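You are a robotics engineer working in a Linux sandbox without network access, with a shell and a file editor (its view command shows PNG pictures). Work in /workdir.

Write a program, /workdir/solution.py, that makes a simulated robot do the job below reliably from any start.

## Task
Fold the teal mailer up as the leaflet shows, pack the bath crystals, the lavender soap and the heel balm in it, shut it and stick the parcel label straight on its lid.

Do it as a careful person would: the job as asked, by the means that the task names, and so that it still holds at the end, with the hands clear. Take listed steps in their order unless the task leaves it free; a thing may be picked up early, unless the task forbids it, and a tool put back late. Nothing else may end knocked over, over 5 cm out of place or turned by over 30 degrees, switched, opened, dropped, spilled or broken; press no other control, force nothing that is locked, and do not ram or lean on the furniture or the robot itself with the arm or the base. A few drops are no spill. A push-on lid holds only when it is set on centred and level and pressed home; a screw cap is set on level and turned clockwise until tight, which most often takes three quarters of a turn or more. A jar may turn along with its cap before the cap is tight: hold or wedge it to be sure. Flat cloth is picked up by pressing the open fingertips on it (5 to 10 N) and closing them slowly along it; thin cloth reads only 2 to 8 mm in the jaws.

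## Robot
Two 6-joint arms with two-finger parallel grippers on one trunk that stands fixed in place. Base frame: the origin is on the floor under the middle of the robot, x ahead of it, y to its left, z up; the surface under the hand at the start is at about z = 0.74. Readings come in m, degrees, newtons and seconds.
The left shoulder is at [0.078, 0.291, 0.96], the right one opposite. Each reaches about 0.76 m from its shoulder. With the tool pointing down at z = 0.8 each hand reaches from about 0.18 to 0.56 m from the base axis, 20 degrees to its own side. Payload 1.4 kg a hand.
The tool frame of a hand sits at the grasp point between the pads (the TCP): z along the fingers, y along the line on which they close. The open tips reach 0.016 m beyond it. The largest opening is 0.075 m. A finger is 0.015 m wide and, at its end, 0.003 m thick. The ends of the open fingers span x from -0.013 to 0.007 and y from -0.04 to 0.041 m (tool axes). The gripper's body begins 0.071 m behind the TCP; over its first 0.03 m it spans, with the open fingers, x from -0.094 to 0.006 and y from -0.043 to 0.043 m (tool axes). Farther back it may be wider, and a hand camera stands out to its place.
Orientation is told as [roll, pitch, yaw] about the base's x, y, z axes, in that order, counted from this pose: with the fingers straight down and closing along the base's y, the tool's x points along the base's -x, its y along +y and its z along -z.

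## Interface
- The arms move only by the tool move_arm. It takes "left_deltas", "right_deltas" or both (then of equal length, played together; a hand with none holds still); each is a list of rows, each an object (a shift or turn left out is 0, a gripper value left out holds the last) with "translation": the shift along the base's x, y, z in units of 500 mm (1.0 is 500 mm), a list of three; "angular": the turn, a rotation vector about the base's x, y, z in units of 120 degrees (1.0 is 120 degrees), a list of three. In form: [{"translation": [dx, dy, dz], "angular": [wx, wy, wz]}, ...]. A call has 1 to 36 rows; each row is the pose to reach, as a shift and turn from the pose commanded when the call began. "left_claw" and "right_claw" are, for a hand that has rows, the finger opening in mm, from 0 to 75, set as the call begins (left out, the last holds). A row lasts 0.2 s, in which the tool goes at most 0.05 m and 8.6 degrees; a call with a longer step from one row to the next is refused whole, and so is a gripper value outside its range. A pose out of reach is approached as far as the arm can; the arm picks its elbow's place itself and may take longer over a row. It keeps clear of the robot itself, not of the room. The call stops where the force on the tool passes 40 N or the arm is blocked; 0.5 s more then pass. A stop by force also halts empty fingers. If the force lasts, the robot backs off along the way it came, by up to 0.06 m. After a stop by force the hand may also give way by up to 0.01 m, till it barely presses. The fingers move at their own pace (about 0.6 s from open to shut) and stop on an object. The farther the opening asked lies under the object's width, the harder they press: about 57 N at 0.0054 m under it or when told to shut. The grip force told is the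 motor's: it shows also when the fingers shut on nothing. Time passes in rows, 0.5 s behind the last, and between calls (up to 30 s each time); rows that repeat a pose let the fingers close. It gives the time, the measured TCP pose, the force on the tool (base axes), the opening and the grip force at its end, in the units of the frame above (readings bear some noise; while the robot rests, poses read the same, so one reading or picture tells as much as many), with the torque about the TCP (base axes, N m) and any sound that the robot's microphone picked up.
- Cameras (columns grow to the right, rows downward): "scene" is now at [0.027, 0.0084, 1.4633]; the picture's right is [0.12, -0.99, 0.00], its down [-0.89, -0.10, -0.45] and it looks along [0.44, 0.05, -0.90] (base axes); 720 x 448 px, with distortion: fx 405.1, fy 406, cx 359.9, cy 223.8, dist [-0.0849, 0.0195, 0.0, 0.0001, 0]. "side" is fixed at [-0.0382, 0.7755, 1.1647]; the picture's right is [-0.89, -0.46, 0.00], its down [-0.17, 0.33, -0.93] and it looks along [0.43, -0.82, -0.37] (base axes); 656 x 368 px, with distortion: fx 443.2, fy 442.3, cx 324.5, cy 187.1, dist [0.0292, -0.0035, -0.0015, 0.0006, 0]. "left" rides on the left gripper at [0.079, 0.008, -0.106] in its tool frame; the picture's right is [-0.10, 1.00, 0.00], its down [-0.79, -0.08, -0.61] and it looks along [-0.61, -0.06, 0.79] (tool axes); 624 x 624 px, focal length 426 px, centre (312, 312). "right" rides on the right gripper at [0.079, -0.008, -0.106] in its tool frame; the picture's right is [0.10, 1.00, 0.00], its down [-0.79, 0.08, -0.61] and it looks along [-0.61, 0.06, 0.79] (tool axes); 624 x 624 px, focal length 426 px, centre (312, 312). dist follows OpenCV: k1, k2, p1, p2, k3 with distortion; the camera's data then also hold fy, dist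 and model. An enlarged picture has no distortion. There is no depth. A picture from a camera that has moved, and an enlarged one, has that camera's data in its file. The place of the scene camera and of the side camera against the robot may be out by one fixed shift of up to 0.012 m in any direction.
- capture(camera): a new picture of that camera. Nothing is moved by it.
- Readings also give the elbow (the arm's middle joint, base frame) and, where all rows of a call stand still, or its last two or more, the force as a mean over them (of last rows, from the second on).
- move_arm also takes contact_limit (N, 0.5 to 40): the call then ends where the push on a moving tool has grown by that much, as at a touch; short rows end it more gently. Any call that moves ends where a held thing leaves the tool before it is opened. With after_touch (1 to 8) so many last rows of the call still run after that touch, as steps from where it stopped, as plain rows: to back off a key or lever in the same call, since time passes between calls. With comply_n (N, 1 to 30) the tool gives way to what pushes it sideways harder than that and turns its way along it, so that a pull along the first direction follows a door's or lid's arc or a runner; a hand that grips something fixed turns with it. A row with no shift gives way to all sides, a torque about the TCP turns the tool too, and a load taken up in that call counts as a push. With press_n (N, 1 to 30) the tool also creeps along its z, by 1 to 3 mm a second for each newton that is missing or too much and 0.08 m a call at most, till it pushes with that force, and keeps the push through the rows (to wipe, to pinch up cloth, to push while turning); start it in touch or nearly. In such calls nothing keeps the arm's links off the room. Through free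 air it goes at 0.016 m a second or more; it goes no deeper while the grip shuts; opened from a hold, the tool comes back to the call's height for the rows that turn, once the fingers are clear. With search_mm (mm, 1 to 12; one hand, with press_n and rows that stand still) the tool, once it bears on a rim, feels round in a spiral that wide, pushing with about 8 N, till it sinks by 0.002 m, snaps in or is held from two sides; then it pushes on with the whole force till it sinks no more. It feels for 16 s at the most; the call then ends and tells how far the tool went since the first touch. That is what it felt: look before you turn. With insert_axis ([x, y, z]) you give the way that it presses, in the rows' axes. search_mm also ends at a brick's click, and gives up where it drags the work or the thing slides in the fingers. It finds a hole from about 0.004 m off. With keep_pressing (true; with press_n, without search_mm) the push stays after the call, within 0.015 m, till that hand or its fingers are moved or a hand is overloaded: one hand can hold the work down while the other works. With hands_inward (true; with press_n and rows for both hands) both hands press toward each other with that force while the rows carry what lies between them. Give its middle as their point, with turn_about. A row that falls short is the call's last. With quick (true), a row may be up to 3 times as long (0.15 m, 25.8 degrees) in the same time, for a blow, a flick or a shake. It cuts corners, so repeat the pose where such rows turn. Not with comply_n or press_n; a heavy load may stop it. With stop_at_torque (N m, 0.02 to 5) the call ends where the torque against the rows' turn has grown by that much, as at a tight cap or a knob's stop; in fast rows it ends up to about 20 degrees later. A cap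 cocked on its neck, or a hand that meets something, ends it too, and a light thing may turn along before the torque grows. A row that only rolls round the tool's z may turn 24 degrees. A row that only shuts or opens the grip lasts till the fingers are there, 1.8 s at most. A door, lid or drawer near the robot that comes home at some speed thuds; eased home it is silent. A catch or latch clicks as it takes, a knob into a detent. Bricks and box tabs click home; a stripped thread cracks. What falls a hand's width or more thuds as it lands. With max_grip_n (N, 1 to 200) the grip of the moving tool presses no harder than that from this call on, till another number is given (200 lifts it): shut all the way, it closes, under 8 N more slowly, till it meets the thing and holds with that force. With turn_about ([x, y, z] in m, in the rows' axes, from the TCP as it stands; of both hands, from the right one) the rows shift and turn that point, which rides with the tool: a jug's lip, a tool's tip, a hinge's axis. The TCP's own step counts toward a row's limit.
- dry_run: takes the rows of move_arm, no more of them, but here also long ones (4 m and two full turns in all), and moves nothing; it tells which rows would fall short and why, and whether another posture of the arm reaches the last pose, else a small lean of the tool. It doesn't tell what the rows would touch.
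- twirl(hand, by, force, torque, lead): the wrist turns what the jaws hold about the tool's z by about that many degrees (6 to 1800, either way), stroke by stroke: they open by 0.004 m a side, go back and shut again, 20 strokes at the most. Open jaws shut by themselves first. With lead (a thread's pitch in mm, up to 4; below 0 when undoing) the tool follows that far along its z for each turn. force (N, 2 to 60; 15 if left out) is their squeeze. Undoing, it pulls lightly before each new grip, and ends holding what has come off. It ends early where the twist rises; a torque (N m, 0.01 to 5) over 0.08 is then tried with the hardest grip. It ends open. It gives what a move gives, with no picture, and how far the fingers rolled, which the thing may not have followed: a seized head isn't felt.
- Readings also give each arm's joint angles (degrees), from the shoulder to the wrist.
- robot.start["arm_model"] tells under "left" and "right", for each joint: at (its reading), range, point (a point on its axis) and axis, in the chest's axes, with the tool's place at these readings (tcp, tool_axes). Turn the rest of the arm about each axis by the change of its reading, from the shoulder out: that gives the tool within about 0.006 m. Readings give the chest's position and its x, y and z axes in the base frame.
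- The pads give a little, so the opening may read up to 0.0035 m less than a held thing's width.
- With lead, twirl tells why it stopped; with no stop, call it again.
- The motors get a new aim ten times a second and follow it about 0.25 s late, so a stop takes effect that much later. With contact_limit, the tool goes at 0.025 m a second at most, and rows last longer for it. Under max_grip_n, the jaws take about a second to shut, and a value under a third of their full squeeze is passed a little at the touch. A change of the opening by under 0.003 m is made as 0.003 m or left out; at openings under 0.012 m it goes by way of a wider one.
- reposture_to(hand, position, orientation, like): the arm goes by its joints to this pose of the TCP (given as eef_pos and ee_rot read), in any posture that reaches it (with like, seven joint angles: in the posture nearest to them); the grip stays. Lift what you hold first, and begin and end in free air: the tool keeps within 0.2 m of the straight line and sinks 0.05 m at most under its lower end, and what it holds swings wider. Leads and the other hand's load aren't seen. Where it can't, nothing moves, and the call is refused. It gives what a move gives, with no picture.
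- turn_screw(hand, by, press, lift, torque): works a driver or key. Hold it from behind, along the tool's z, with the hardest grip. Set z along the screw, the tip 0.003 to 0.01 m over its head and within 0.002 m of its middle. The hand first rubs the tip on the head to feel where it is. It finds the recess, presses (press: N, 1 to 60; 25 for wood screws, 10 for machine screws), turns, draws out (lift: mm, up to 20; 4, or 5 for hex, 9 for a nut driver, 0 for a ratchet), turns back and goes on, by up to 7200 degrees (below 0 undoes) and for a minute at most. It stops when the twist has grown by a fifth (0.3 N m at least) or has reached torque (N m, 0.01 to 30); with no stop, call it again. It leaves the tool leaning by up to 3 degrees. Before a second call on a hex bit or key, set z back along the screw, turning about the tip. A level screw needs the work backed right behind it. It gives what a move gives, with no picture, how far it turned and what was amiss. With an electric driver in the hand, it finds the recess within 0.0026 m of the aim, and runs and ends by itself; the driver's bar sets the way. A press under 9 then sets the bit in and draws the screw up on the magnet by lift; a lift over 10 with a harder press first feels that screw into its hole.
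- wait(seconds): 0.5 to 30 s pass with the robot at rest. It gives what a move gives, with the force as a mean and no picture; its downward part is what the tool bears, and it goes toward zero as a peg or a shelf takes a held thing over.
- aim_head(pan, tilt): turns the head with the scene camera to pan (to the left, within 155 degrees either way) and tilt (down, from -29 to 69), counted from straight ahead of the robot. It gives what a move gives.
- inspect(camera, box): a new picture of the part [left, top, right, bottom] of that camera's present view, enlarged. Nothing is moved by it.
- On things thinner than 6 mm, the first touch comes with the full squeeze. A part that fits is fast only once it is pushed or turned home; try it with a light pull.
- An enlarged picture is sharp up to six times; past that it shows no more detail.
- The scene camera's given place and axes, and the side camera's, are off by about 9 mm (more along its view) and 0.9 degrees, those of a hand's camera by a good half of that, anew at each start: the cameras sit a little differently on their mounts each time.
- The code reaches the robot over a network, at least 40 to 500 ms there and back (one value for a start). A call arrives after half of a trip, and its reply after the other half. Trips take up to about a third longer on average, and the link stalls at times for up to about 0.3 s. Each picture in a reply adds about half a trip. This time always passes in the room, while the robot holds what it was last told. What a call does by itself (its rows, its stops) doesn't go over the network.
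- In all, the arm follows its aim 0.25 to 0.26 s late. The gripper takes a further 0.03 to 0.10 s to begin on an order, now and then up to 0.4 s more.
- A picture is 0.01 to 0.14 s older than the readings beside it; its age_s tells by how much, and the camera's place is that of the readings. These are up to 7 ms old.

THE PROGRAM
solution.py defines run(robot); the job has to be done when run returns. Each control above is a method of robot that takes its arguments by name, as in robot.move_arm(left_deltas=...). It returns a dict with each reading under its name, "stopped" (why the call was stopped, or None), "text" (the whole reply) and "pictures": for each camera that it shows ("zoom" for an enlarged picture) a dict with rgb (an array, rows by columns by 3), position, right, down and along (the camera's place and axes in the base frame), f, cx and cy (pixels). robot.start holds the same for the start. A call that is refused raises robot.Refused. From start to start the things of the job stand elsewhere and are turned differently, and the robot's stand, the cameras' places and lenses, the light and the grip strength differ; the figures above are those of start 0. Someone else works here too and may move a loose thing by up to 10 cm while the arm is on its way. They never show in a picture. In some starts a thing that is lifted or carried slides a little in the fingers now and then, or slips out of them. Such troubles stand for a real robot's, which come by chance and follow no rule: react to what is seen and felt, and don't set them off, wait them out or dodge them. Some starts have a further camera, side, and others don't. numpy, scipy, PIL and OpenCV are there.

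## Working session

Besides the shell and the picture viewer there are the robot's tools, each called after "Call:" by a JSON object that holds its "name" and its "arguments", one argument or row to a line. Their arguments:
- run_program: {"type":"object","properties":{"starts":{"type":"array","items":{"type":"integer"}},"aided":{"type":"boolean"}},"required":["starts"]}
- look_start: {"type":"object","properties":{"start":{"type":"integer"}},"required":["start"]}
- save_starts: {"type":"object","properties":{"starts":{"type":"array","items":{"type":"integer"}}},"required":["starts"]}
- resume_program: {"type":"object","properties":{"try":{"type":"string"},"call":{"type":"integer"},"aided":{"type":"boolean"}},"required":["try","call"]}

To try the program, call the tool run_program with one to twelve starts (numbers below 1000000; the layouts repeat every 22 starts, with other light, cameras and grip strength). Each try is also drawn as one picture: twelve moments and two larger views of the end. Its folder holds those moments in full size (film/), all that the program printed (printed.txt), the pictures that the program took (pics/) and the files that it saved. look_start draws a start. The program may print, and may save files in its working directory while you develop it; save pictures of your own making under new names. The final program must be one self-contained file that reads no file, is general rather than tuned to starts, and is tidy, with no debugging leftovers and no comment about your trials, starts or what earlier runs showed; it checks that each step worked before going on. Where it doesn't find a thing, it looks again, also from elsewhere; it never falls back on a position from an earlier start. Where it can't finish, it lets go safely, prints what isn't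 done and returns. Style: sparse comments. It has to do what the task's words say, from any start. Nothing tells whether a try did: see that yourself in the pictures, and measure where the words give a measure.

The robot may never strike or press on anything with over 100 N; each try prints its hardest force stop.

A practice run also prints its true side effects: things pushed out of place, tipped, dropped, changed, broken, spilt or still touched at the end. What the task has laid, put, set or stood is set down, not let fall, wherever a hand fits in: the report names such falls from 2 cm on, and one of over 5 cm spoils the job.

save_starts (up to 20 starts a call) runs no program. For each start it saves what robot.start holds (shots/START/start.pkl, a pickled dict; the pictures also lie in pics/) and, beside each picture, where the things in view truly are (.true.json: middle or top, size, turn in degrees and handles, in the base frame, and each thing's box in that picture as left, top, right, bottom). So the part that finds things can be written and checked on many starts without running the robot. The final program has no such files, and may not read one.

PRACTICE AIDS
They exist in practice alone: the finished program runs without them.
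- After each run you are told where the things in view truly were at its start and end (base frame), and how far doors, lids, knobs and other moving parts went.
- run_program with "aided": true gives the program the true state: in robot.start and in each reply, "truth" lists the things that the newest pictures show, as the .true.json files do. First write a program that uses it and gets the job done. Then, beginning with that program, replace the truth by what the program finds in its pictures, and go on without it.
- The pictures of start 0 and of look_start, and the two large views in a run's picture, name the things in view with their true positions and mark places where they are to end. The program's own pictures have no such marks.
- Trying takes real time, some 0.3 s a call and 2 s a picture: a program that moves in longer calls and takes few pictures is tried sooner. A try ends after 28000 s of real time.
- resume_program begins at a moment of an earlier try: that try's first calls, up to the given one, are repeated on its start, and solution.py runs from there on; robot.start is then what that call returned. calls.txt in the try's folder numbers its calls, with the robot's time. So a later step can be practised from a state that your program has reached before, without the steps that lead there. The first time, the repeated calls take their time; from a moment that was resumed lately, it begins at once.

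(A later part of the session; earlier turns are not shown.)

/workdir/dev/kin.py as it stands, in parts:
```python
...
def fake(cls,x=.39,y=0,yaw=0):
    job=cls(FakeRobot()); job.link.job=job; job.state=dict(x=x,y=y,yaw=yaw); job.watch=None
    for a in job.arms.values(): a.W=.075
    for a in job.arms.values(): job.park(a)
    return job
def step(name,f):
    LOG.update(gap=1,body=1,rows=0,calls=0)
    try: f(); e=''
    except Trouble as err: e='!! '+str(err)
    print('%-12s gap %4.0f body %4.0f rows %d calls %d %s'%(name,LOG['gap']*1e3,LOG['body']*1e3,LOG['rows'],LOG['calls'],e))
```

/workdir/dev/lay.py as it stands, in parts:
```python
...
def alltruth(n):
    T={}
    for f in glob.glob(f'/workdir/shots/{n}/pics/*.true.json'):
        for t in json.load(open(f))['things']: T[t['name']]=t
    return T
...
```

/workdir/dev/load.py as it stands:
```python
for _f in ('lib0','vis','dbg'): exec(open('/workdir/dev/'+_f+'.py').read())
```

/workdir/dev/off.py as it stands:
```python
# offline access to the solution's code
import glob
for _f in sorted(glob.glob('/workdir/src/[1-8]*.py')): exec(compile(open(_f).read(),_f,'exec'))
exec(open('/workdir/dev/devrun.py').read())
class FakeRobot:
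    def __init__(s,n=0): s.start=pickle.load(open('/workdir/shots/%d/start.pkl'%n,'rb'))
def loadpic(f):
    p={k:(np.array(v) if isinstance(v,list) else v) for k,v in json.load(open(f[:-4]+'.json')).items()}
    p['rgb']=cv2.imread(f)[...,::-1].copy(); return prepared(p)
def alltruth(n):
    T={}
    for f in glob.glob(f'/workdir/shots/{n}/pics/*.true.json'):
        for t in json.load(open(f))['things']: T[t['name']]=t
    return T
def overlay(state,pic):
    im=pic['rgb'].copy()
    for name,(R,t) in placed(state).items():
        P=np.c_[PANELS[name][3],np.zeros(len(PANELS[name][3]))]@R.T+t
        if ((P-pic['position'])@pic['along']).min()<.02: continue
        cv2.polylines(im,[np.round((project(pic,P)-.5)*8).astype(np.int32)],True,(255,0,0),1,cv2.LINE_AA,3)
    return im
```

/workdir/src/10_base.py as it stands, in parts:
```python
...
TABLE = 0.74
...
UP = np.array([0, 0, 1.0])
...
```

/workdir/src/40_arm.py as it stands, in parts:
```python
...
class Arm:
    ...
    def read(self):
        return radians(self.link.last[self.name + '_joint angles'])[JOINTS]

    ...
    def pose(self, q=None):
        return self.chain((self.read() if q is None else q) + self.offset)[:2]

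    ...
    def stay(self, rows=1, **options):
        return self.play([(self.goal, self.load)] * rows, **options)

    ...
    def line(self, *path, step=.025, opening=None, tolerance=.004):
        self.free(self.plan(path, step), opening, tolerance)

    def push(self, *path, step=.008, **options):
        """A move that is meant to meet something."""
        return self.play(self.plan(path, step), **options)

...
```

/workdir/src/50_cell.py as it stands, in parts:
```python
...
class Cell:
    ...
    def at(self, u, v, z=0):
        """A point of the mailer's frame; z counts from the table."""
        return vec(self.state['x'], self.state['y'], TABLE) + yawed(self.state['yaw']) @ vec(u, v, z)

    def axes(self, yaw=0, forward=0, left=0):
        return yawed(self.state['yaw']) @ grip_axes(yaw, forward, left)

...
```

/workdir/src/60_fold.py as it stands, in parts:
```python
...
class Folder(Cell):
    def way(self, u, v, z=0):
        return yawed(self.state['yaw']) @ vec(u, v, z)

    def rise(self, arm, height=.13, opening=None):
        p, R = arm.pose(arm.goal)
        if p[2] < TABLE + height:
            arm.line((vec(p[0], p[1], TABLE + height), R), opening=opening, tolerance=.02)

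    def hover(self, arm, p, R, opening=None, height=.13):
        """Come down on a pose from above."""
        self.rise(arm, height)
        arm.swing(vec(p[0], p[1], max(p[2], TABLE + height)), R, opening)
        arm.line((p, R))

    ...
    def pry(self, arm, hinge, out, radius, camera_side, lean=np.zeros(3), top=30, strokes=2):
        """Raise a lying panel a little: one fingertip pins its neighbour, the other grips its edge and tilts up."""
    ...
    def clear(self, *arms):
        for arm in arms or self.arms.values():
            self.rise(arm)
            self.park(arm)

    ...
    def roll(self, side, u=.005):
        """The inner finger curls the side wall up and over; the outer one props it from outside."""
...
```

```bash
cd /workdir; cat src/60_fold.py; cat dev/devrun.py dev/e.py dev/kin.py dev/clear.py
```

```text
def crease_moment(angle, length):
    return length * (.22 + .013 * angle)


class Folder(Cell):
    def way(self, u, v, z=0):
        return yawed(self.state['yaw']) @ vec(u, v, z)

    def rise(self, arm, height=.13, opening=None):
        p, R = arm.pose(arm.goal)
        if p[2] < TABLE + height:
            arm.line((vec(p[0], p[1], TABLE + height), R), opening=opening, tolerance=.02)

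    def hover(self, arm, p, R, opening=None, height=.13):
        """Come down on a pose from above."""
        self.rise(arm, height)
        arm.swing(vec(p[0], p[1], max(p[2], TABLE + height)), R, opening)
        arm.line((p, R))

    def land(self, arm, p, R, opening):
        self.hover(arm, p + UP * .015, R, opening)
        if not arm.touch(p - UP * .012, R):
            raise Trouble('the card was not felt under the fingers')

    def hold(self, arm, p, R, opening=.075, force=14):
        """Pin the card to the table until this hand is moved again."""
        self.land(arm, p, R, opening)
        arm.push((*arm.pose(), -UP * force * .8))
        arm.stay(4, press_n=force, keep_pressing=True, insert_axis=[0, 0, -1])

    def slide(self, x, y, yaw):
        """Drag the flat blank to a place, with the fingertips of each hand on a side wall."""
        for side, arm in self.arms.items():
            self.land(arm, self.at(-.03, .135 * side, CARD), self.axes(0, 12), .05)
        origin, spin = self.at(0, 0), yaw - self.state['yaw']
        shift = vec(x, y, TABLE) - origin
        count = int((norm(shift) + .14 * abs(radians(spin))) / .005) + 1
        plans = {}
        for arm in self.arms.values():
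            p, R = arm.pose()
            path = [(origin + shift * k + yawed(spin * k) @ (p - origin), yawed(spin * k) @ R) for k in np.linspace(0, 1, count + 1)]
            q, plan = arm.goal, [(arm.goal, -UP * f) for f in (1.5, 3, 4.5, 6)]
            for k, ((p0, _), (p1, R1)) in enumerate(zip(path, path[1:])):
                q = arm.solve(p1, R1, q)
                plan.append((q, -UP * 6 + unit(p1 - p0) * min(k + 1, 2)))
            plans[arm] = plan + [(q, plan[-1][1] * f) for f in (1, 1, .6, .3, 0)]
        self.link.play(plans)
        self.state.update(x=x, y=y, yaw=yaw)
        for arm in self.arms.values():
            self.rise(arm)

    def track(self, pics, loose=(), sigma=(.01, .01, 3), reaches=(16, 10, 6, 4, 3)):
        """Update the mailer's place, and the angles of the loose creases, from pictures."""
        keys = ['x', 'y', 'yaw', *loose]
        start = [self.state.get(key, 0) for key in keys]
        x, cov, share = fit_outline(lambda x: [({**self.state, **dict(zip(keys, x))}, pic) for pic in pics],
                                    start, [*sigma] + [15] * len(loose), reaches)
        self.state.update(zip(keys, x))
        self.note('track', self.state, share)
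        return share

    def pry(self, arm, hinge, out, radius, camera_side, lean=np.zeros(3), top=30, strokes=2):
        """Raise a lying panel a little: one fingertip pins its neighbour, the other grips its edge and tilts up."""
        pivot = hinge - out * (.075 - radius) / 2 + UP * CARD

        def hand(tilt, opening=.075, force=0, lift=0, shift=0):
            R = tool_axes(out * sin(radians(tilt)) - UP * cos(radians(tilt)) + lean, camera_side)
            return pivot + UP * lift + out * shift + R[:, 1] * np.sign(R[:, 1] @ out) * opening / 2, R, -UP * force

        self.hover(arm, *hand(-2, lift=.012)[:2], .075)
        slip = (.075 - radius) / 2
        for _ in range(strokes + 3):
            arm.push(hand(-2), hand(-1, force=20))
            arm.push(*[hand(tilt, radius + .004, 20) for tilt in (-1, -1, -1, -1, 0, 1, 2, 3, 4, 12)], hand(top, radius, 20, shift=slip),
                     step=.004, opening=radius - .02, max_grip_n=17)
            strokes -= arm.width() > radius - .012
            arm.push(hand(top, .075, 12, shift=slip), hand(top - 5, shift=slip), hand(-2, lift=.03), opening=.075, step=.012)
            if strokes == 0:
                break

    def pin(self, side, u, v=.075, force=25):
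        """Hold the blank with both fingertips of one hand, which leans away from the other."""
        self.hold(self.arms[side], self.at(u, v * side, CARD + .003), self.axes(-90 * side, 0, -30 * side), force=force)

    def turn_over(self, arm, hinge, out, radius, length, camera_side, lean, start=16, end=168, tilt=27, dwell=2):
        """Get the outer finger under a raised panel and lay the panel over on its neighbour."""
        opening, r = .04, radius - .011
        along = -out * sin(radians(tilt)) - UP * cos(radians(tilt))
        R = tool_axes(along + lean, camera_side)
        outer = R[:, 1] * np.sign(R[:, 1] @ out) * opening / 2
        axis = np.cross(out, UP)

        def finger(r, angle, past=0, share=0, inward=0):
            frame = turn(axis * radians(angle))
            force = share * crease_moment(angle, length) / r
            return hinge + frame @ out * r + along * past - outer, R, frame @ (UP - out * inward) * force, frame

        self.hover(arm, *finger(radius + .014, 7)[:2], opening)
        past = min(.011, (radius * sin(radians(start)) - .007) / cos(radians(tilt)))
        arm.push(finger(radius + .003, start, past)[:3], step=.006)
        angles = np.linspace(start, end, int((end - start) / 11) + 2)
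        arm.follow([finger(radius - .001, a, past, 1, .4) if a < 90 - tilt else finger(r, a, 0, 1) for a in angles])
        self.link.call('wait', seconds=dwell)
        arm.push(*[finger(r, a, 0, share)[:3] for a, share in zip(np.linspace(end, .5 * end, 5), (1, .7, .4, .1, 0))],
                 finger(radius + .025, .5 * end - 25)[:3], step=.012)

    def twist(self, arm, name, point, peak, dwell=20):
        """Pinch a standing ear from above at a point of the flat blank, and turn it about its crease."""
        def hand(angle, lift=0):
            R, t = placed({**self.state, name: angle})[name]
            along, outward = R @ vec(-np.sign(point[0]), 0, 0), R @ vec(0, np.sign(point[1]), 0)
            return R @ vec(*point, 0) + t - along * lift, tool_axes(along, -outward)

        now = self.state.get(name, 0)
        start = max(now, 30)
        self.hover(arm, hand(now, .04)[0], hand(start)[1], .036)
        arm.line((hand(now)[0], hand(start)[1]), tolerance=.003)
        arm.push(hand(start), step=.004, opening=0, max_grip_n=30)
        arm.follow([(*hand(a), NO_LOAD, yawed(0)) for a in np.linspace(start, peak, int(abs(peak - start) / 25) + 2)[1:]], 5)
        self.link.call('wait', seconds=dwell)
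        rest = peak - 55
        arm.push(*[hand(a) for a in np.linspace(peak, rest, 5)], step=.012)
        arm.stay(2, opening=.03)
        arm.line(hand(rest, .06), tolerance=.02)
        self.state[name] = rest

    def clear(self, *arms):
        for arm in arms or self.arms.values():
            self.rise(arm)
            self.park(arm)

    def back_ear(self, side):
        arm, name = self.arms[side], 'back ear' + SIDES[side]
        self.pry(arm, self.at(.085, .095 * side), self.way(0, side), .054, self.way(-1, 0), self.way(.3, 0))
        self.clear(arm)
        self.pin(-side, .02, .13)
        self.track([self.overview()], [name])
        self.turn_over(arm, self.at(.085, .095 * side), self.way(0, side), .054, .059, self.way(-1, 0), self.way(.25, 0),
                       start=self.state[name], end=152, tilt=33, dwell=20)
        self.state[name] = 90
        self.clear()
        self.track([self.overview()], [name])

    def spot(self, name, u, v, z=0, **angles):
        """Where a point of the flat blank lies now."""
        R, t = placed({**self.state, **angles})[name]
        return R @ vec(u, v, z) + t

    def swing_back(self, side, start, end):
        """Pinch a folded back ear and turn the back wall up by it."""
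        arm, name = self.arms[side], 'back ear' + SIDES[side]

        def hand(angle, down=0):
            return self.spot(name, .093, .134 * side, **{'back': angle, name: 90}), self.axes(0, angle - end + 43), -UP * down

        p, R, _ = hand(start)
        self.hover(arm, p + UP * .045, R, .03, .15)
        arm.line((p, R), tolerance=.003)
        arm.stay(opening=0, max_grip_n=60)
        yield
        arm.push(*[hand(angle, np.interp(angle, (0, 25, 45), (0, 2, 6))) for angle in np.linspace(start, end, 5)], step=.005)
        yield hand
        arm.push(hand(end), opening=.03)
        p, R, _ = hand(end)
        arm.line((p - R[:, 2] * .05, R), tolerance=.02)
        yield

    def raise_back(self, side):
        """The hands take turns; the one of this side ends holding the wall upright and the mailer down."""
        first, second = self.swing_back(-side, 0, 44), self.swing_back(side, 44, 87)
        next(first), next(first), next(second), next(first)
        self.clear(self.arms[-side])
        hand = next(second)
        self.arms[side].push(hand(87, 11))
        self.arms[side].stay(4, press_n=16, keep_pressing=True, insert_axis=[0, 0, -1])
        self.state['back'] = 87

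    def roll(self, side, u=.005):
        """The inner finger curls the side wall up and over; the outer one props it from outside."""
        arm, tag = self.arms[side], SIDES[side]

        def hand(v, z, tilt, opening, lean, inward=0, down=0):
            """The inner fingertip at v and z (mm)."""
            across = self.way(0, side * cos(radians(tilt)), -sin(radians(tilt)))
            R = tool_axes(self.way(lean, -side * sin(radians(tilt)), -cos(radians(tilt))), self.way(-1, 0))
            return self.at(u, side * v / 1000, z / 1000) + across * opening / 2000, R, self.way(0, -side * inward, -down), yawed(0), opening / 1000

        def straddle(angle, tilt, down):
            """The inner fingertip on the inner wall, which hangs at this angle below level."""
            v, z = 90 - 45 * cos(radians(angle)), 66 - 45 * sin(radians(angle))
            return hand(v, z, tilt, (99.5 - v) / cos(radians(tilt)), .7, 2.5, down)

        self.hover(arm, *hand(243, 9, 45, 0, .25)[:2], 0)
        arm.push(hand(222, 8, 45, 0, .25)[:2], step=.005)
        arm.follow([hand(215, 22, 45, 0, .25, 1, -1), hand(207, 44, 45, 0, .3, 1, -1.5), hand(193, 69, 45, 20, .4, 1, -1.5),
                    hand(174, 88, 45, 40, .5, 1.5, -1), hand(153, 100, 45, 58, .6, 1.5, -.5), hand(130, 104, 45, 72, .7, 1.5),
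                    hand(108, 101, 45, 72, .7, 2), hand(88, 93, 45, 72, .7, 2, .5), hand(70, 85, 45, 66, .7, 2, 1),
                    hand(54, 78, 35, 57, .7, 2.5, 1.5)]
                   + [straddle(angle, tilt, down) for angle, tilt, down in
                      ((0, 22, 2), (20, 15, 2.5), (40, 10, 2.5), (58, 5, 2), (74, 0, 1.5))], 3)
        p, R, load = hand(90, 20, 0, 9.5, .7, 2)[:3]
        arm.push((p, R, load), opening=0, max_grip_n=200)
        arm.stay(3)
        arm.push((p, R), opening=.03)
        arm.line((p + UP * .07, R), tolerance=.02)

import os, pickle, sys, time, json, traceback
np.set_printoptions(precision=4, suppress=True, linewidth=200)
SHORT={'front wall':'front','back wall':'back','outer wall':'outer','wall top':'top','inner wall':'inner','lid wing':'wing'}
def tname(n):
    n=n[12:]; tag=''
    if n.startswith('left '): n,tag=n[5:],'L'
    if n.startswith('right '): n,tag=n[6:],'R'
    return SHORT.get(n,'tuck' if 'tuck' in n or 'flap' in n else n)+tag
def tstate(truth):
    s={}
    for t in truth:
        if t['name']=='teal mailer': s.update(x=t['centre'][0],y=t['centre'][1],yaw=wrapped(t['yaw']+90),tilt=t['tilt'],z=t['centre'][2]-.741)
        if 'now' in t: s[tname(t['name'])]=t['now']
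    return s
def brief(s):
    o='(%.0f,%.0f,%.1f'%(s['x']*1e3,s['y']*1e3,s['yaw']) if 'x' in s else '('
    if s.get('tilt'): o+=' tilt%d'%s['tilt']
    return o+') '+' '.join('%s=%.0f'%(k.replace('front ear','fe').replace('back ear','be'),v) for k,v in sorted(s.items()) if k not in('x','y','z','yaw','tilt') and abs(v)>1.5)
_call=Link.call
def _logged(self,name,**args):
    r=_call(self,name,**args); self.n=getattr(self,'n',0)+1
    if 'truth' in r: self.truth=r['truth']
    job=self.job
    if name=='move_arm' and job.verbose:
        for a in job.arms.values():
            if a.name+'_deltas' in args:
                F=yawed(job.state['yaw']) if job.state else np.eye(3); o=job.at(0,0) if job.state else 0
                L=lambda p:'%.0f,%.0f,%.0f'%tuple(F.T@(p-o)*1e3)
                extra=[l for l in r['text'].split('\n') if not l.startswith(('left_','right_','time_s','chest','head','left joints','right joints','stopped'))]
                print(self.n,a.name[0],L(a.pose(a.goal)[0]),'at',L(a.pose()[0]),'F%.0f,%.0f,%.0f'%tuple(F.T@a.force()),'w%.1f'%(a.width()*1e3),(r['stopped'] or '')[:30],brief(tstate(getattr(self,'truth',[]))),*extra)
    return r
Link.call=_logged
def _note(self,*w):
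    print(' '.join(('%.3f'%x if isinstance(x,float) else brief(x) if isinstance(x,dict) else str(x)) for x in w))
Cell.note=_note
def save(job,name):
    d={k:v for k,v in job.__dict__.items() if k not in('link','arms','shots')}
    arms={s:{k:v for k,v in a.__dict__.items() if k!='link'} for s,a in job.arms.items()}
    pickle.dump((d,arms,job.link.n,job.link.last),open('ck_%s.pkl'%name,'wb'))
    print('CK',name,job.link.n,'| est',brief(job.state),'| true',brief(tstate(getattr(job.link,'truth',[]))))
def begin(robot,cls):
    if 'arm_model' in robot.start and robot.start['time_s']<.5:
        job=cls(robot); job.link.n=0
    else:
        d,arms,n,last=pickle.load(open('/workdir/runs/'+RESUME,'rb'))
        job=cls.__new__(cls); job.__dict__.update(d); job.link=Link(robot); job.link.n=n; job.arms={}
        if 'left_joint angles' not in robot.start: job.link.last=last
        for s,v in arms.items():
            a=job.arms[s]=Arm.__new__(Arm); a.__dict__.update(v); a.link=job.link
    job.link.job=job; job.verbose=False; job.link.truth=robot.start.get('truth',[])
    return job
def zoom(job,cam='side',P=(0,0,.03),half=110):
    n=int(os.getcwd().split('start')[1].split('_')[0])
    pic=pickle.load(open('/workdir/shots/%d/start.pkl'%(n%22),'rb'))['pictures'][cam] if cam!='scene' else job.scene_pose
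    u=project(pic,job.at(*P)); H,W=pic['rgb'].shape[:2]
    job.link.call('inspect',camera=cam,box=[max(0,int(u[0]-half)),max(0,int(u[1]-half*.6)),min(W,int(u[0]+half)),min(H,int(u[1]+half*.6))])
RESUME='051_start0/ck_rolled.pkl'
def run(robot):
    job=begin(robot,Folder); L,R=job.arms[1],job.arms[-1]
    job.state.update({'x':.365,'y':.016,'yaw':5})
    job.verbose=True
    A=job.axes(-90,0,-10)
    job.hover(L,job.at(0,.095,.085),A,0)
    L.push((job.at(0,.095,.068),A))
    for f in (3,6,10,15,20):
        L.push((job.at(0,.095,.066),A,-UP*f))
    L.push((job.at(0,.095,.066),A),(job.at(0,.095,.12),A))
    job.verbose=False
    job.clear(L)
    job.verbose=True
    p,A=R.pose(R.goal)
    R.stay(1)
    for f in (8,5,2,0): R.push((p,A,-UP*f))
    R.stay(2,opening=.02)
    R.line((p-A[:,2]*.05,A),tolerance=.02)
    job.verbose=False
    job.clear(R)
    job.link.call('inspect',camera='scene',box=[290,190,410,300])
    save(job,'pressed')
# offline kinematic replay: reach, arm-arm gap, table clearance
exec(open('/workdir/dev/off.py').read()); exec(open('/workdir/dev/clear.py').read())
LOG={'gap':1,'body':1,'rows':0,'calls':0}
def hand_points(W):
    P=[(x,y,-L) for x in(-.094,-.044,.006) for y in(-.043,.043) for L in(.079,.11)]
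    P+=[(x,y,-L) for x in(.06,.095) for y in(-.025,.025) for L in(.111,.141)]
    P+=[(-.095,s*(W/2+t),-.062) for s in(-1,1) for t in(0,.015)]
    return np.array(P)
def _play(self,plans,**o):
    n=len(next(iter(plans.values()))); stop=None; job=self.job
    for a in job.arms.values():
        if a.name+'_claw' in o: a.W=o[a.name+'_claw']/1e3
    if 'contact_limit' in o: n=max(1,n-3); stop='touch'
    LOG['calls']+=(n+35)//36
    for k in range(n):
        for a,plan in plans.items():
            a.goal,a.load=plan[k]; a.aim=a.goal
            p,R=a.pose(); LOG['body']=min(LOG['body'],((hand_points(a.W)@R.T+p)[:,2]-TABLE).min())
            if job.watch: job.watch(a,p,R)
        L,R=job.arms[1],job.arms[-1]; LOG['rows']+=1
        LOG['gap']=min(LOG['gap'],gap(L,L.goal,R,R.goal,WL=L.W,WR=R.W))
    return stop
Link.play=_play
Arm.read=lambda s:s.goal if hasattr(s,'goal') else radians(s.link.last[s.name+'_joint angles'])[JOINTS]
Arm.width=lambda s:s.W+.02
Arm.settle=lambda s,*a:None
Link.call=lambda s,name,**k:s.last
def fake(cls,x=.39,y=0,yaw=0):
    job=cls(FakeRobot()); job.link.job=job; job.state=dict(x=x,y=y,yaw=yaw); job.watch=None
    for a in job.arms.values(): a.W=.075
    for a in job.arms.values(): job.park(a)
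    return job
def step(name,f):
    LOG.update(gap=1,body=1,rows=0,calls=0)
    try: f(); e=''
    except Trouble as err: e='!! '+str(err)
    print('%-12s gap %4.0f body %4.0f rows %d calls %d %s'%(name,LOG['gap']*1e3,LOG['body']*1e3,LOG['rows'],LOG['calls'],e))
# sphere model of an arm, for offline design
def spheres(arm,q,W=.075):
    R,t,P,Rs=np.eye(3),np.zeros(3),[],[]
    for point,axis,angle in zip(arm.points,arm.axes,q-arm.home):
        P.append(R@point+t); step=turn(axis*angle); R,t=R@step,t+R@(point-step@point); Rs.append(R)
    tip,A=R@arm.tip+t,R@arm.tool
    S=[(P[2]+(P[3]-P[2])*k,0) for k in (.2,.4,.6,.8)]+[(P[3],1)]
    a5=Rs[3]@arm.axes[4]; c=P[5]-A[:,2]*.036; a5=a5*np.sign(a5@(P[4]-c))
    S+=[(c+a5*.06,2),(c+a5*.035-(c-P[3])*.5,3),(c,4),(P[5]+A[:,2]*.02,4)]
    T=lambda x,y,L:tip+A@vec(x,y,-L)
    S+=[(T(x,y,.085),5) for x in(-.075,-.044,-.012) for y in(-.027,.027)]
    S+=[(T(.078,0,.126),6),(T(.035,0,.125),7)]
    S+=[(T(x,y*W/2,L),8) for y in(-1,1) for x,L in((0,.005),(-.008,.025),(-.035,.04),(-.005,.05),(-.065,.06))]
    return np.array([s[0] for s in S]),np.array([s[1] for s in S])
RAD=vec(.0445,.0538,.04,.0321,.0381,.0126,.0206,.0127,.0062)
def gap(aL,qL,aR,qR,rad=None,WL=.075,WR=.075):
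    rad=RAD if rad is None else rad
    (a,i),(b,j)=spheres(aL,qL,WL),spheres(aR,qR,WR)
    return (norm(a[:,None]-b[None],axis=2)-rad[i][:,None]-rad[j][None]).min()
```

View /workdir/start0/pics/000_scene.png

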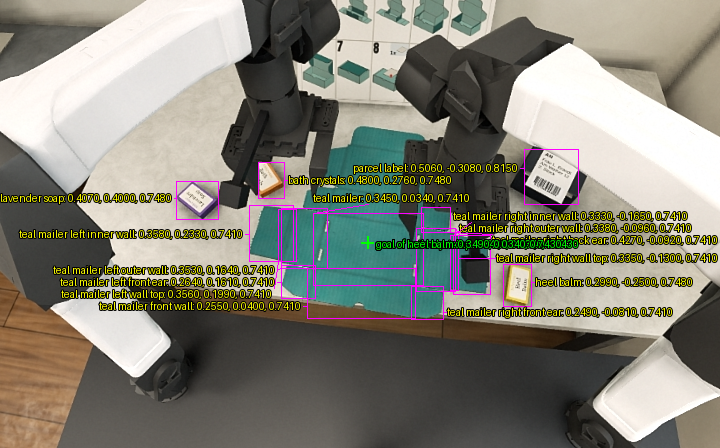

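```bash
cd /workdir; ls runs | tail -8; ls runs/052_start0 runs/052_start0/pics runs/052_start0/film; cat dev/off.py dev/mont.py; cat runs/052_start0/printed.txt | tail -30; ls pics; nproc
```

```text
045_start0
046_start0
047_start0
048_start0
049_start0
050_start0
051_start0
052_start0
runs/052_start0:
calls.txt
ck_pressed.pkl
film
film.png
pics
printed.txt
solution.py

runs/052_start0/film:
00_750s.png
01_750s.png
02_750s.png
03_790s.png
04_790s.png
05_790s.png
06_790s.png
07_790s.png
08_790s.png
09_824s.png
10_824s.png
11_824s.png

runs/052_start0/pics:
388_zoom.json
388_zoom.png
# offline access to the solution's code
import glob
for _f in sorted(glob.glob('/workdir/src/[1-8]*.py')): exec(compile(open(_f).read(),_f,'exec'))
exec(open('/workdir/dev/devrun.py').read())
class FakeRobot:
    def __init__(s,n=0): s.start=pickle.load(open('/workdir/shots/%d/start.pkl'%n,'rb'))
def loadpic(f):
    p={k:(np.array(v) if isinstance(v,list) else v) for k,v in json.load(open(f[:-4]+'.json')).items()}
    p['rgb']=cv2.imread(f)[...,::-1].copy(); return prepared(p)
def alltruth(n):
    T={}
    for f in glob.glob(f'/workdir/shots/{n}/pics/*.true.json'):
        for t in json.load(open(f))['things']: T[t['name']]=t
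    return T
def overlay(state,pic):
    im=pic['rgb'].copy()
    for name,(R,t) in placed(state).items():
        P=np.c_[PANELS[name][3],np.zeros(len(PANELS[name][3]))]@R.T+t
        if ((P-pic['position'])@pic['along']).min()<.02: continue
        cv2.polylines(im,[np.round((project(pic,P)-.5)*8).astype(np.int32)],True,(255,0,0),1,cv2.LINE_AA,3)
    return im
import sys,cv2,numpy as np,glob,os
# usage: mont.py cols width files...
cols=int(sys.argv[1]);W=int(sys.argv[2]);fs=sys.argv[3:]
I=[]
for f in fs:
    im=cv2.imread(f); s=W/im.shape[1]; im=cv2.resize(im,None,fx=s,fy=s,interpolation=cv2.INTER_AREA if s<1 else cv2.INTER_CUBIC)
    im=im[:,:W]; im=np.pad(im,((0,0),(0,W-im.shape[1]),(0,0)))
    cv2.putText(im,os.path.basename(f)[:-4],(3,14),0,.45,(0,0,255),1); I.append(im)
rows=[]
for i in range(0,len(I),cols):
    r=I[i:i+cols];H=max(a.shape[0] for a in r)
    r=[np.pad(a,((0,H-a.shape[0]),(0,0),(0,0))) for a in r]+[np.zeros((H,W,3),np.uint8)]*(cols-len(r))
    rows.append(np.hstack(r))
cv2.imwrite('/workdir/pics/m.png',np.vstack(rows))
309 l -0,95,130 at -0,96,129 F-0,1,0 w0.0  (365,15,5.0) back=89 beR=95 feR=91 innerL=103 outerL=90 topL=76
310 l -0,95,85 at -1,94,86 F-0,0,1 w0.0  (365,15,5.0) beL=90 beR=95 feL=90 feR=91 innerL=103 outerL=90 topL=76
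311 l -0,95,68 at -1,94,68 F-0,-1,1 w0.0  (365,15,5.0) beL=90 beR=95 feL=90 feR=91 innerL=103 outerL=90 topL=76
312 l -0,95,66 at 1,93,66 F-1,1,2 w0.0  (365,15,5.0) beL=90 beR=95 feL=90 feR=91 innerL=103 outerL=90 topL=76
313 l -0,95,66 at 1,92,65 F-0,1,2 w0.0  (365,15,5.0) beL=90 beR=95 feL=90 feR=91 innerL=102 outerL=90 topL=77 the left forearm leant on something, up to 6 N
314 l -0,95,66 at 1,92,64 F-2,-0,5 w0.0  (365,15,5.0) beL=90 beR=95 feL=90 feR=91 innerL=100 outerL=90 topL=80 the left forearm leant on something, up to 9 N
315 l -0,95,66 at 1,91,64 F-1,0,11 w0.0  (365,15,5.0) beL=90 beR=95 feL=90 feR=91 innerL=99 outerL=90 topL=80 the left forearm leant on something, up to 10 N heard: click, click
316 l -0,95,66 at 0,92,63 F-2,0,20 w0.0  (365,15,5.0) beL=90 beR=95 feL=90 feR=91 innerL=99 outerL=90 topL=80 the left forearm leant on something, up to 9 N
317 l -0,95,120 at -1,95,119 F0,1,-1 w0.0  (365,15,5.0) back=90 beR=95 feR=91 innerL=99 outerL=90 topL=80 the left forearm leant on something, up to 8 N
320 r 11,-88,37 at 14,-92,32 F-6,-2,16 w2.2  (365,15,5.0) back=90 beR=95 front=88 feR=91 innerL=99
321 r 11,-88,37 at 15,-92,32 F-3,-3,13 w2.2  (365,15,5.0) back=90 beR=95 front=88 feR=91 innerL=99
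322 r 11,-88,37 at 16,-91,33 F-2,-2,8 w2.2  (366,15,5.0) back=90 beR=95 front=88 feR=91 innerL=99
323 r 11,-88,37 at 17,-91,34 F-3,-2,6 w2.0  (366,16,5.0) back=90 beR=95 front=88 feR=91 innerL=99
324 r 11,-88,37 at 17,-90,34 F-2,-1,3 w2.0  (366,17,5.0) back=90 beR=95 front=88 feR=91 innerL=99
325 r 11,-88,37 at 16,-88,33 F-0,-1,2 w20.0  (365,17,5.0) back=90 beR=95 front=88 feR=88 innerL=99
326 r -23,-86,74 at -22,-87,60 F1,0,-1 w20.0  (364,17,4.0) back=90 beR=95 front=89 feR=87
CK pressed 329 | est (365,16,5.0) back=87 beL=90 beR=90 front=84 feL=91 feR=91 innerL=12 | true (364,17,4.0) beL=90 feL=90 innerL=99 outerL=90 topL=80
a.png
b.png
m.png
m0.png
m1.png
2
```

View /workdir/runs/052_start0/film.png

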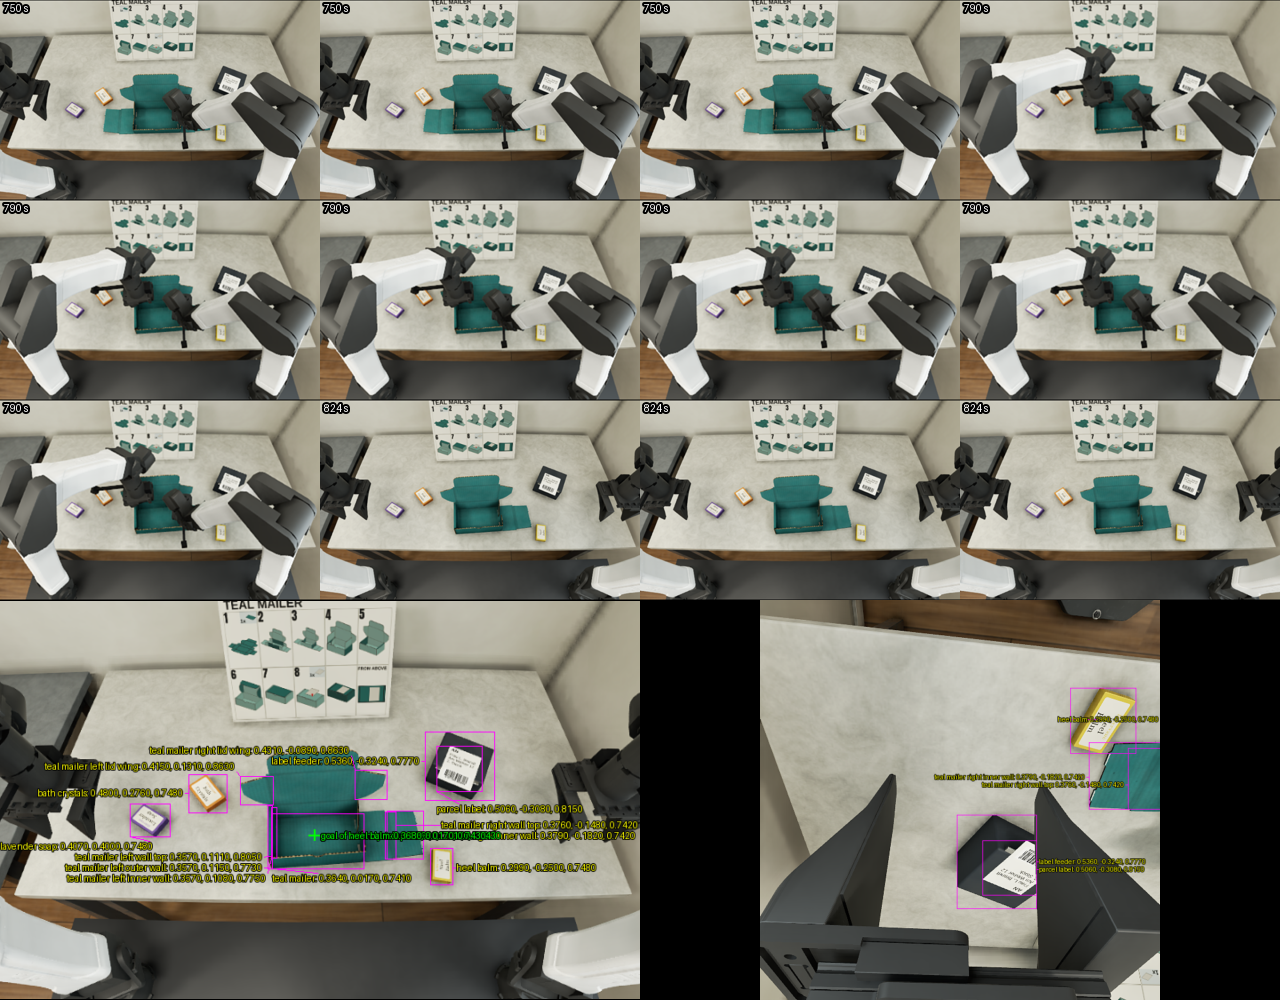

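```bash
cd /workdir; cat > dev/t.py <<'E'
exec(open('/workdir/dev/kin.py').read())
T=alltruth(0)
for k,v in T.items():
    if 'goal' in k or 'label' in k or k in('teal mailer','heel balm','teal mailer lid') or 'tuck' in k: print({a:b for a,b in v.items() if a!='box'})
job=fake(Folder)
for a in job.arms.values(): print(degrees(a.range).T, a.points, a.axes)
E
python dev/t.py; cat dev/lay.py | head -30
```

```text
{'name': 'teal mailer', 'centre': [0.345, 0.034, 0.741], 'size': [0.196, 0.118, 0.003], 'yaw': -94.0, 'tilt': 0, 'foot_top_z': [0.74, 0.743]}
{'name': 'heel balm', 'centre': [0.299, -0.25, 0.748], 'size': [0.07, 0.04, 0.016], 'yaw': -10.0, 'tilt': 0, 'foot_top_z': [0.74, 0.756]}
{'name': 'parcel label', 'centre': [0.506, -0.308, 0.815], 'size': [0.076, 0.1, 0.0], 'yaw': -117.0, 'tilt': 0, 'foot_top_z': [0.814, 0.816]}
[[-148.  -88.    2.  -88.    2. -118.]
 [ 173.  118.  175.   88.  178.  118.]] [[0.0601 0.3    0.919 ]
 [0.0777 0.2905 0.9599]
 [0.1231 0.2662 1.2188]
 [0.3427 0.1485 1.2584]
 [0.3779 0.1296 1.1846]
 [0.3431 0.1479 1.1491]] [[ 0.      0.     -1.    ]
 [ 0.4725  0.8813  0.    ]
 [ 0.4725  0.8813  0.    ]
 [ 0.4725  0.8813  0.    ]
 [ 0.8813 -0.4725  0.0058]
 [-0.0011  0.0103  0.9999]]
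[[-148.  -88.    2.  -88.    2. -118.]
 [ 173.  118.  175.   88.  178.  118.]] [[ 0.0601 -0.3     0.919 ]
 [ 0.0746 -0.2863  0.9599]
 [ 0.1252 -0.2386  1.2146]
 [ 0.308  -0.0664  1.238 ]
 [ 0.3371 -0.039   1.1643]
 [ 0.3083 -0.0657  1.1287]] [[ 0.      0.      1.    ]
 [-0.6858  0.7278  0.    ]
 [-0.6858  0.7278  0.    ]
 [-0.6858  0.7278  0.    ]
 [-0.7278 -0.6858 -0.0064]
 [-0.0009  0.0102 -0.9999]]
exec(open('/workdir/dev/load.py').read())
import json,glob
def alltruth(n):
    T={}
    for f in glob.glob(f'/workdir/shots/{n}/pics/*.true.json'):
        for t in json.load(open(f))['things']: T[t['name']]=t
    return T
if __name__=='__main__':
  tiles=[]
  for n in range(20):
    T=alltruth(n); st=pickle.load(open(f'shots/{n}/start.pkl','rb'))
    res=.0032; o=A([.5,0,.74])
    im=ortho(st['pictures']['scene'],o,A([0,-1.,0]),A([-1.,0,0]),380,220,res).copy()
    px=lambda P:np.round(np.c_[190-(P[:,1]-o[1])/res,110-(P[:,0]-o[0])/res]).astype(np.int32)
    s=tflat(list(T.values()))
    for name,(R,t) in placed(s).items():
        P=np.c_[PANELS[name][3],np.zeros(len(PANELS[name][3]))]@R.T+t
        cv2.polylines(im,[px(P)],True,(0,255,255),1)
    line=f"{n} M {s['x']:.3f} {s['y']:.3f} {s['yaw']:.0f} z{T['teal mailer']['foot_top_z'][0]} chest{np.round(st['chest position'],3)}"
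    for k,c in (('bath crystals',(255,120,0)),('lavender soap',(160,0,255)),('heel balm',(255,255,0)),('parcel label',(255,0,0))):
        if k in T:
            t=T[k]; R=ex([0,0,np.radians(t['yaw'])]); a,b=t['size'][:2]
            P=A([[a,b,0],[a,-b,0],[-a,-b,0],[-a,b,0]])/2@R.T+t['centre']
            cv2.polylines(im,[px(P)],True,c,2); line+=f" | {t['centre'][0]:.2f} {t['centre'][1]:.2f} {t['yaw']:.0f}"
        else: line+=' | -'
    print(line)
    cv2.putText(im,str(n),(3,16),0,.6,(255,0,0),2); tiles.append(im)
  cv2.imwrite('pics/m.png',np.vstack([np.hstack(tiles[i:i+4]) for i in range(0,20,4)])[...,::-1])
```

```bash
cd /workdir; python - <<'E'
import json,glob,pickle
d=json.load(open(glob.glob('shots/0/pics/*scene.true.json')[0]))
print(d.keys())
for k,v in d.items():
    if k!='things': print(k,str(v)[:900])
print([t['name'] for t in d['things']])
for f in glob.glob('start0/pics/*'): print(f)
E
python dev/lay.py
```

```text
dict_keys(['time_s', 'things'])
time_s 0.0
['teal mailer', 'bath crystals', 'teal mailer inside', 'lavender soap', 'heel balm', 'parcel label', 'teal mailer right front ear', 'teal mailer right outer wall', 'teal mailer right wall top', 'teal mailer front wall', 'teal mailer left front ear', 'teal mailer left outer wall', 'teal mailer right inner wall', 'teal mailer left wall top', 'teal mailer left inner wall', 'teal mailer right back ear']
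start0/pics/000_scene.png
start0/pics/000_left.json
start0/pics/000_left.png
start0/pics/000_scene.json
start0/pics/000_right.png
start0/pics/000_side.json
start0/pics/000_right.json
start0/pics/000_side.png
0 M 0.345 0.034 -3 z0.74 chest[ 0.   -0.    0.96] | 0.48 0.28 -140 | 0.41 0.40 60 | 0.30 -0.25 -10 | 0.51 -0.31 -117
1 M 0.469 -0.024 2 z0.74 chest[0.   0.   0.96] | 0.65 0.20 172 | 0.40 0.31 39 | 0.42 -0.33 36 | 0.64 -0.30 -100
2 M 0.460 -0.075 -20 z0.74 chest[0.   0.   0.96] | 0.61 0.22 -6 | 0.46 0.21 101 | 0.33 -0.37 -67 | 0.55 -0.35 -91
3 M 0.436 0.049 -30 z0.74 chest[-0.   -0.    0.96] | 0.62 0.35 -175 | 0.39 0.40 61 | 0.38 -0.28 94 | 0.52 -0.33 -87
4 M 0.464 0.093 34 z0.74 chest[ 0.   -0.    0.96] | 0.66 0.38 33 | 0.53 0.43 -21 | 0.45 -0.18 -79 | 0.68 -0.27 -62
5 M 0.426 0.035 -3 z0.74 chest[-0.    0.    0.96] | 0.58 0.25 -57 | 0.32 0.25 111 | 0.38 -0.25 -150 | 0.45 -0.39 -111
6 M 0.402 0.114 -29 z0.74 chest[-0.   -0.    0.96] | 0.57 0.45 -167 | 0.67 0.30 116 | 0.56 -0.14 -167 | 0.57 -0.28 -122
7 M 0.430 0.100 -27 z0.74 chest[ 0.   -0.    0.96] | 0.45 0.39 62 | 0.65 0.34 -28 | 0.38 -0.38 -79 | 0.54 -0.32 -86
8 M 0.362 0.006 16 z0.74 chest[ 0.   -0.    0.96] | 0.54 0.29 -168 | 0.41 0.43 11 | 0.41 -0.35 74 | 0.53 -0.18 -119
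9 M 0.392 0.098 -3 z0.74 chest[ 0.   -0.    0.96] | 0.55 0.48 148 | 0.58 0.33 148 | 0.46 -0.23 -18 | 0.59 -0.29 -50
10 M 0.444 0.053 2 z0.74 chest[-0.   -0.    0.96] | 0.58 0.31 137 | 0.42 0.36 74 | 0.43 -0.25 -126 | 0.55 -0.37 -120
11 M 0.405 -0.035 -23 z0.74 chest[ 0.   -0.    0.96] | 0.54 0.26 -107 | 0.57 0.36 87 | 0.46 -0.51 0 | 0.65 -0.33 -84
12 M 0.425 0.105 -30 z0.74 chest[0.   0.   0.96] | 0.51 0.41 -57 | 0.34 0.40 -18 | 0.34 -0.21 -136 | 0.49 -0.25 -57
13 M 0.404 -0.062 6 z0.74 chest[-0.    0.    0.96] | 0.57 0.25 -56 | 0.44 0.21 -40 | 0.33 -0.36 -93 | 0.56 -0.29 -108
14 M 0.410 0.072 -13 z0.74 chest[ 0.   -0.    0.96] | 0.46 0.39 -147 | 0.61 0.33 -55 | 0.34 -0.33 -79 | 0.56 -0.23 -118
15 M 0.393 0.082 -5 z0.74 chest[-0.    0.    0.96] | 0.65 0.32 -24 | 0.47 0.39 -75 | 0.45 -0.25 -52 | 0.60 -0.32 -65
16 M 0.459 0.049 -17 z0.74 chest[ 0.   -0.    0.96] | 0.66 0.35 122 | 0.35 0.30 152 | 0.35 -0.33 -159 | 0.54 -0.32 -81
17 M 0.373 0.115 -10 z0.74 chest[-0.   -0.    0.96] | 0.60 0.31 131 | 0.46 0.40 144 | 0.40 -0.21 107 | 0.56 -0.30 -52
18 M 0.428 0.130 7 z0.74 chest[ 0.   -0.    0.96] | 0.66 0.39 46 | 0.40 0.45 -23 | 0.34 -0.20 144 | 0.58 -0.11 -109
19 M 0.397 0.082 7 z0.74 chest[ 0.   -0.    0.96] | 0.61 0.30 31 | 0.36 0.38 139 | 0.46 -0.30 -37 | 0.59 -0.22 -98
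```

View /workdir/pics/m.png

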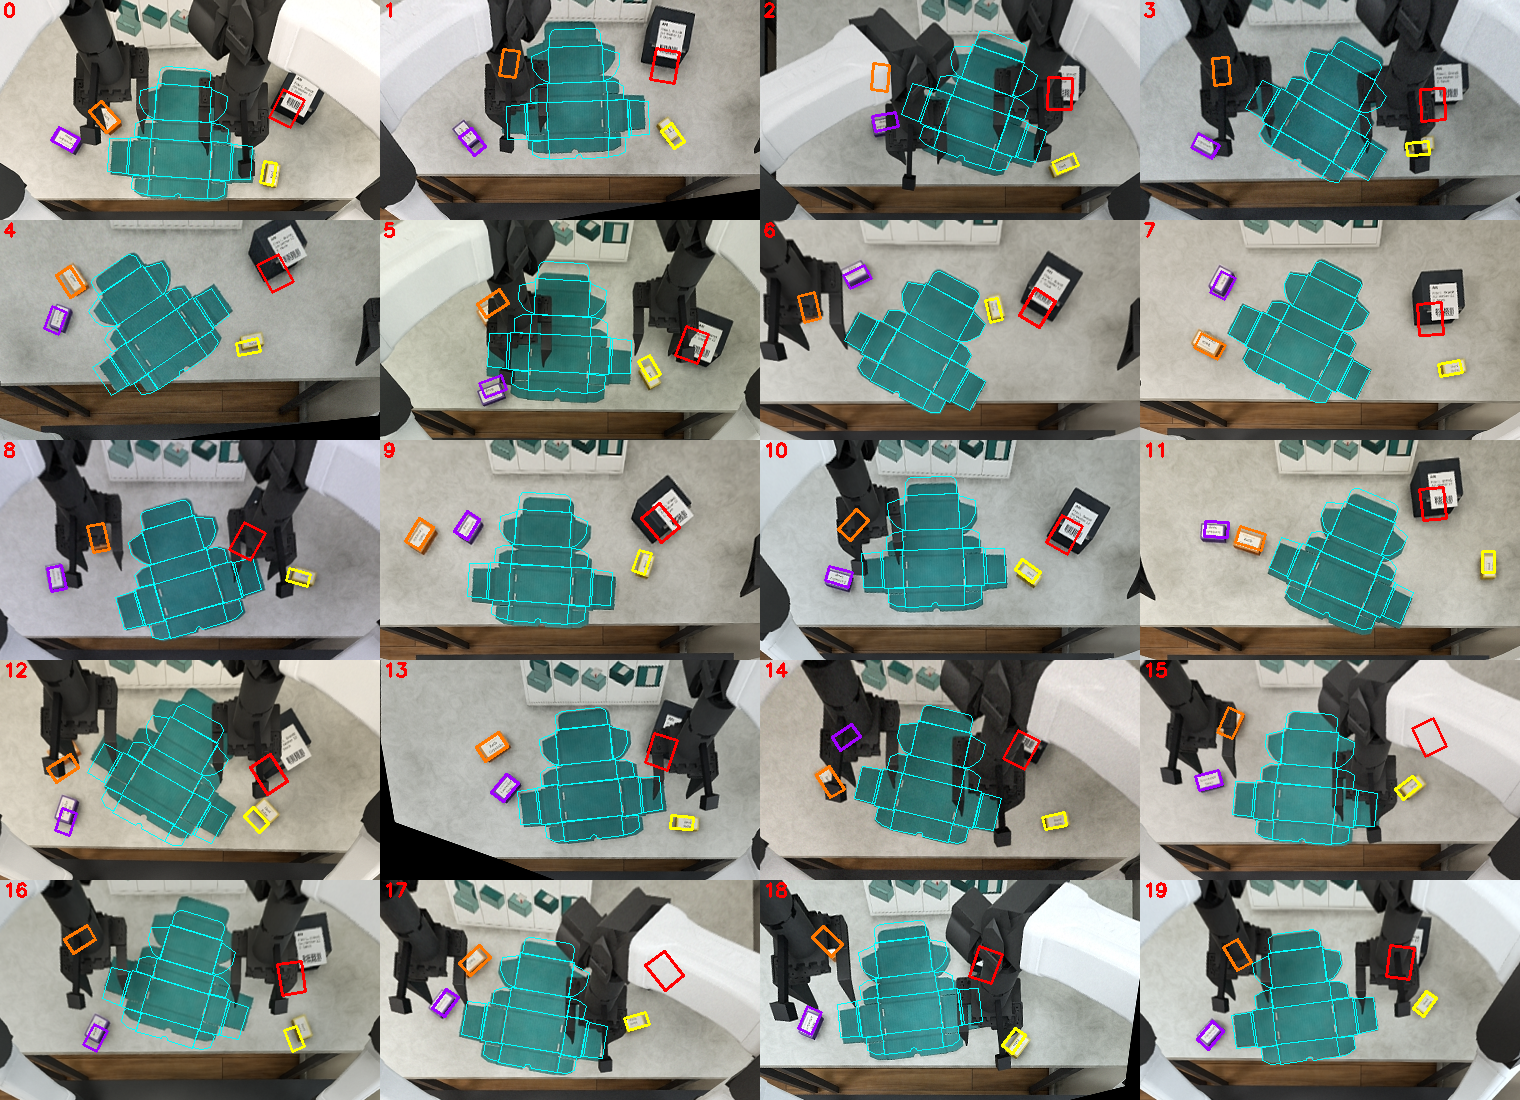

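```bash
cd /workdir; python - <<'E'
import json,glob,pickle
d=json.load(open(glob.glob('shots/0/pics/*scene.true.json')[0]))
for t in d['things']:
    if 'inside' in t['name'] or t['name'] in('parcel label','teal mailer front wall'): print(t)
E
python - <<'E'
import re
s=open('/workdir/src/60_fold.py').read()
s=s.replace('''        p, R = arm.pose(arm.goal)
        if p[2] < TABLE + height:
''','''        p, R = arm.pose(arm.goal)
        if arm.load.any():
            arm.push((p, R))
        if p[2] < TABLE + height:
''')
s+='''
    def clamp(self, side, u=-.015, force=10):
        """Pinch a finished side wall and bear down on it."""
        arm, p, R = self.arms[side], self.at(u, .0947 * side, .04), self.axes(0, 33)
        self.hover(arm, p - R[:, 2] * .045, R, .035)
        arm.line((p, R), tolerance=.003)
        arm.stay(opening=0, max_grip_n=40)
        arm.push((p, R, -UP * force))

    def unclamp(self, side):
        arm = self.arms[side]
        p, R = arm.pose(arm.goal)
        arm.push((p, R))
        arm.stay(2, opening=.035)
        arm.line((p - R[:, 2] * .06, R), tolerance=.02)

    def seat(self, side):
        """Press on a rolled side wall until its tabs click into the base."""
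        arm, p, R = self.arms[side], self.at(-.005, .094 * side, .066), self.axes(-90 * side, 18, -10 * side)
        self.hover(arm, p + UP * .015, R, 0)
        arm.push((p, R))
        for force in (8, 13, 17):
            arm.push((p, R, -UP * force))
            if 'click' in self.link.last['text']:
                break
        self.rise(arm)
'''
open('/workdir/src/60_fold.py','w').write(s)
E
cat > dev/t.py <<'E'
exec(open('/workdir/dev/kin.py').read())
for x,y in((.364,.017),(.41,0),(.40,.08),(.41,-.05)):
  job=fake(Folder,x,y,0); L,R=job.arms[1],job.arms[-1]; print(x,y)
  step('pry',lambda:job.pry(R,job.at(0,-.168),job.way(0,-1),.0605,job.way(-1,0),job.way(.25,0)))
  step('clear',job.clear)
  step('clamp',lambda:job.clamp(1))
  step('roll',lambda:job.roll(-1))
  step('unclamp',lambda:job.unclamp(1))
  step('clear',lambda:job.clear(L))
  step('seat',lambda:job.seat(-1))
E
python dev/t.py
```

```text
{'name': 'teal mailer inside', 'top': [0.349, 0.034, 0.743], 'size': [0.152, 0.091], 'yaw': -94.0}
{'name': 'parcel label', 'centre': [0.506, -0.308, 0.815], 'size': [0.076, 0.1, 0.0], 'yaw': -117.0, 'tilt': 0, 'foot_top_z': [0.814, 0.816], 'box': [524, 149, 578, 204]}
{'name': 'teal mailer front wall', 'centre': [0.255, 0.04, 0.741], 'moves': 'turns', 'axis': [0.06, 1.0, 0.0], 'pivot': [0.287, 0.038, 0.741], 'now': 0.0, 'shut_open': [90.0, 0.0], 'box': [307, 268, 415, 318]}
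0.364 0.017
pry          gap  401 body   62 rows 133 calls 8 
clear        gap  478 body  130 rows 15 calls 3 
clamp        gap  382 body   81 rows 25 calls 5 
roll         gap   34 body   31 rows 68 calls 22 
unclamp      gap   43 body   81 rows 12 calls 3 
clear        gap   46 body  152 rows 14 calls 2 
seat         gap  356 body  126 rows 49 calls 9 
0.41 0
pry          gap  428 body   62 rows 133 calls 8 
clear        gap  506 body  130 rows 15 calls 3 
clamp        gap  387 body   81 rows 26 calls 5 
roll         gap   42 body   31 rows 68 calls 22 
unclamp      gap   51 body   81 rows 12 calls 3 
clear        gap   54 body  152 rows 15 calls 2 
seat         gap  386 body  126 rows 50 calls 9 
0.4 0.08
pry          gap  343 body   62 rows 136 calls 8 
clear        gap  439 body  130 rows 18 calls 3 
clamp        gap  455 body   81 rows 23 calls 5 
roll         gap   44 body   31 rows 70 calls 22 
unclamp      gap   50 body   81 rows 12 calls 3 
clear        gap   54 body  152 rows 12 calls 2 
seat         gap  299 body  126 rows 49 calls 9 
0.41 -0.05
pry          gap  479 body   62 rows 131 calls 8 
clear        gap  531 body  130 rows 13 calls 3 
clamp        gap  339 body   81 rows 29 calls 5 
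roll         gap   43 body   31 rows 67 calls 22 
unclamp      gap   55 body   81 rows 12 calls 3 
clear        gap   57 body  152 rows 18 calls 2 
seat         gap  428 body  126 rows 50 calls 9 
```

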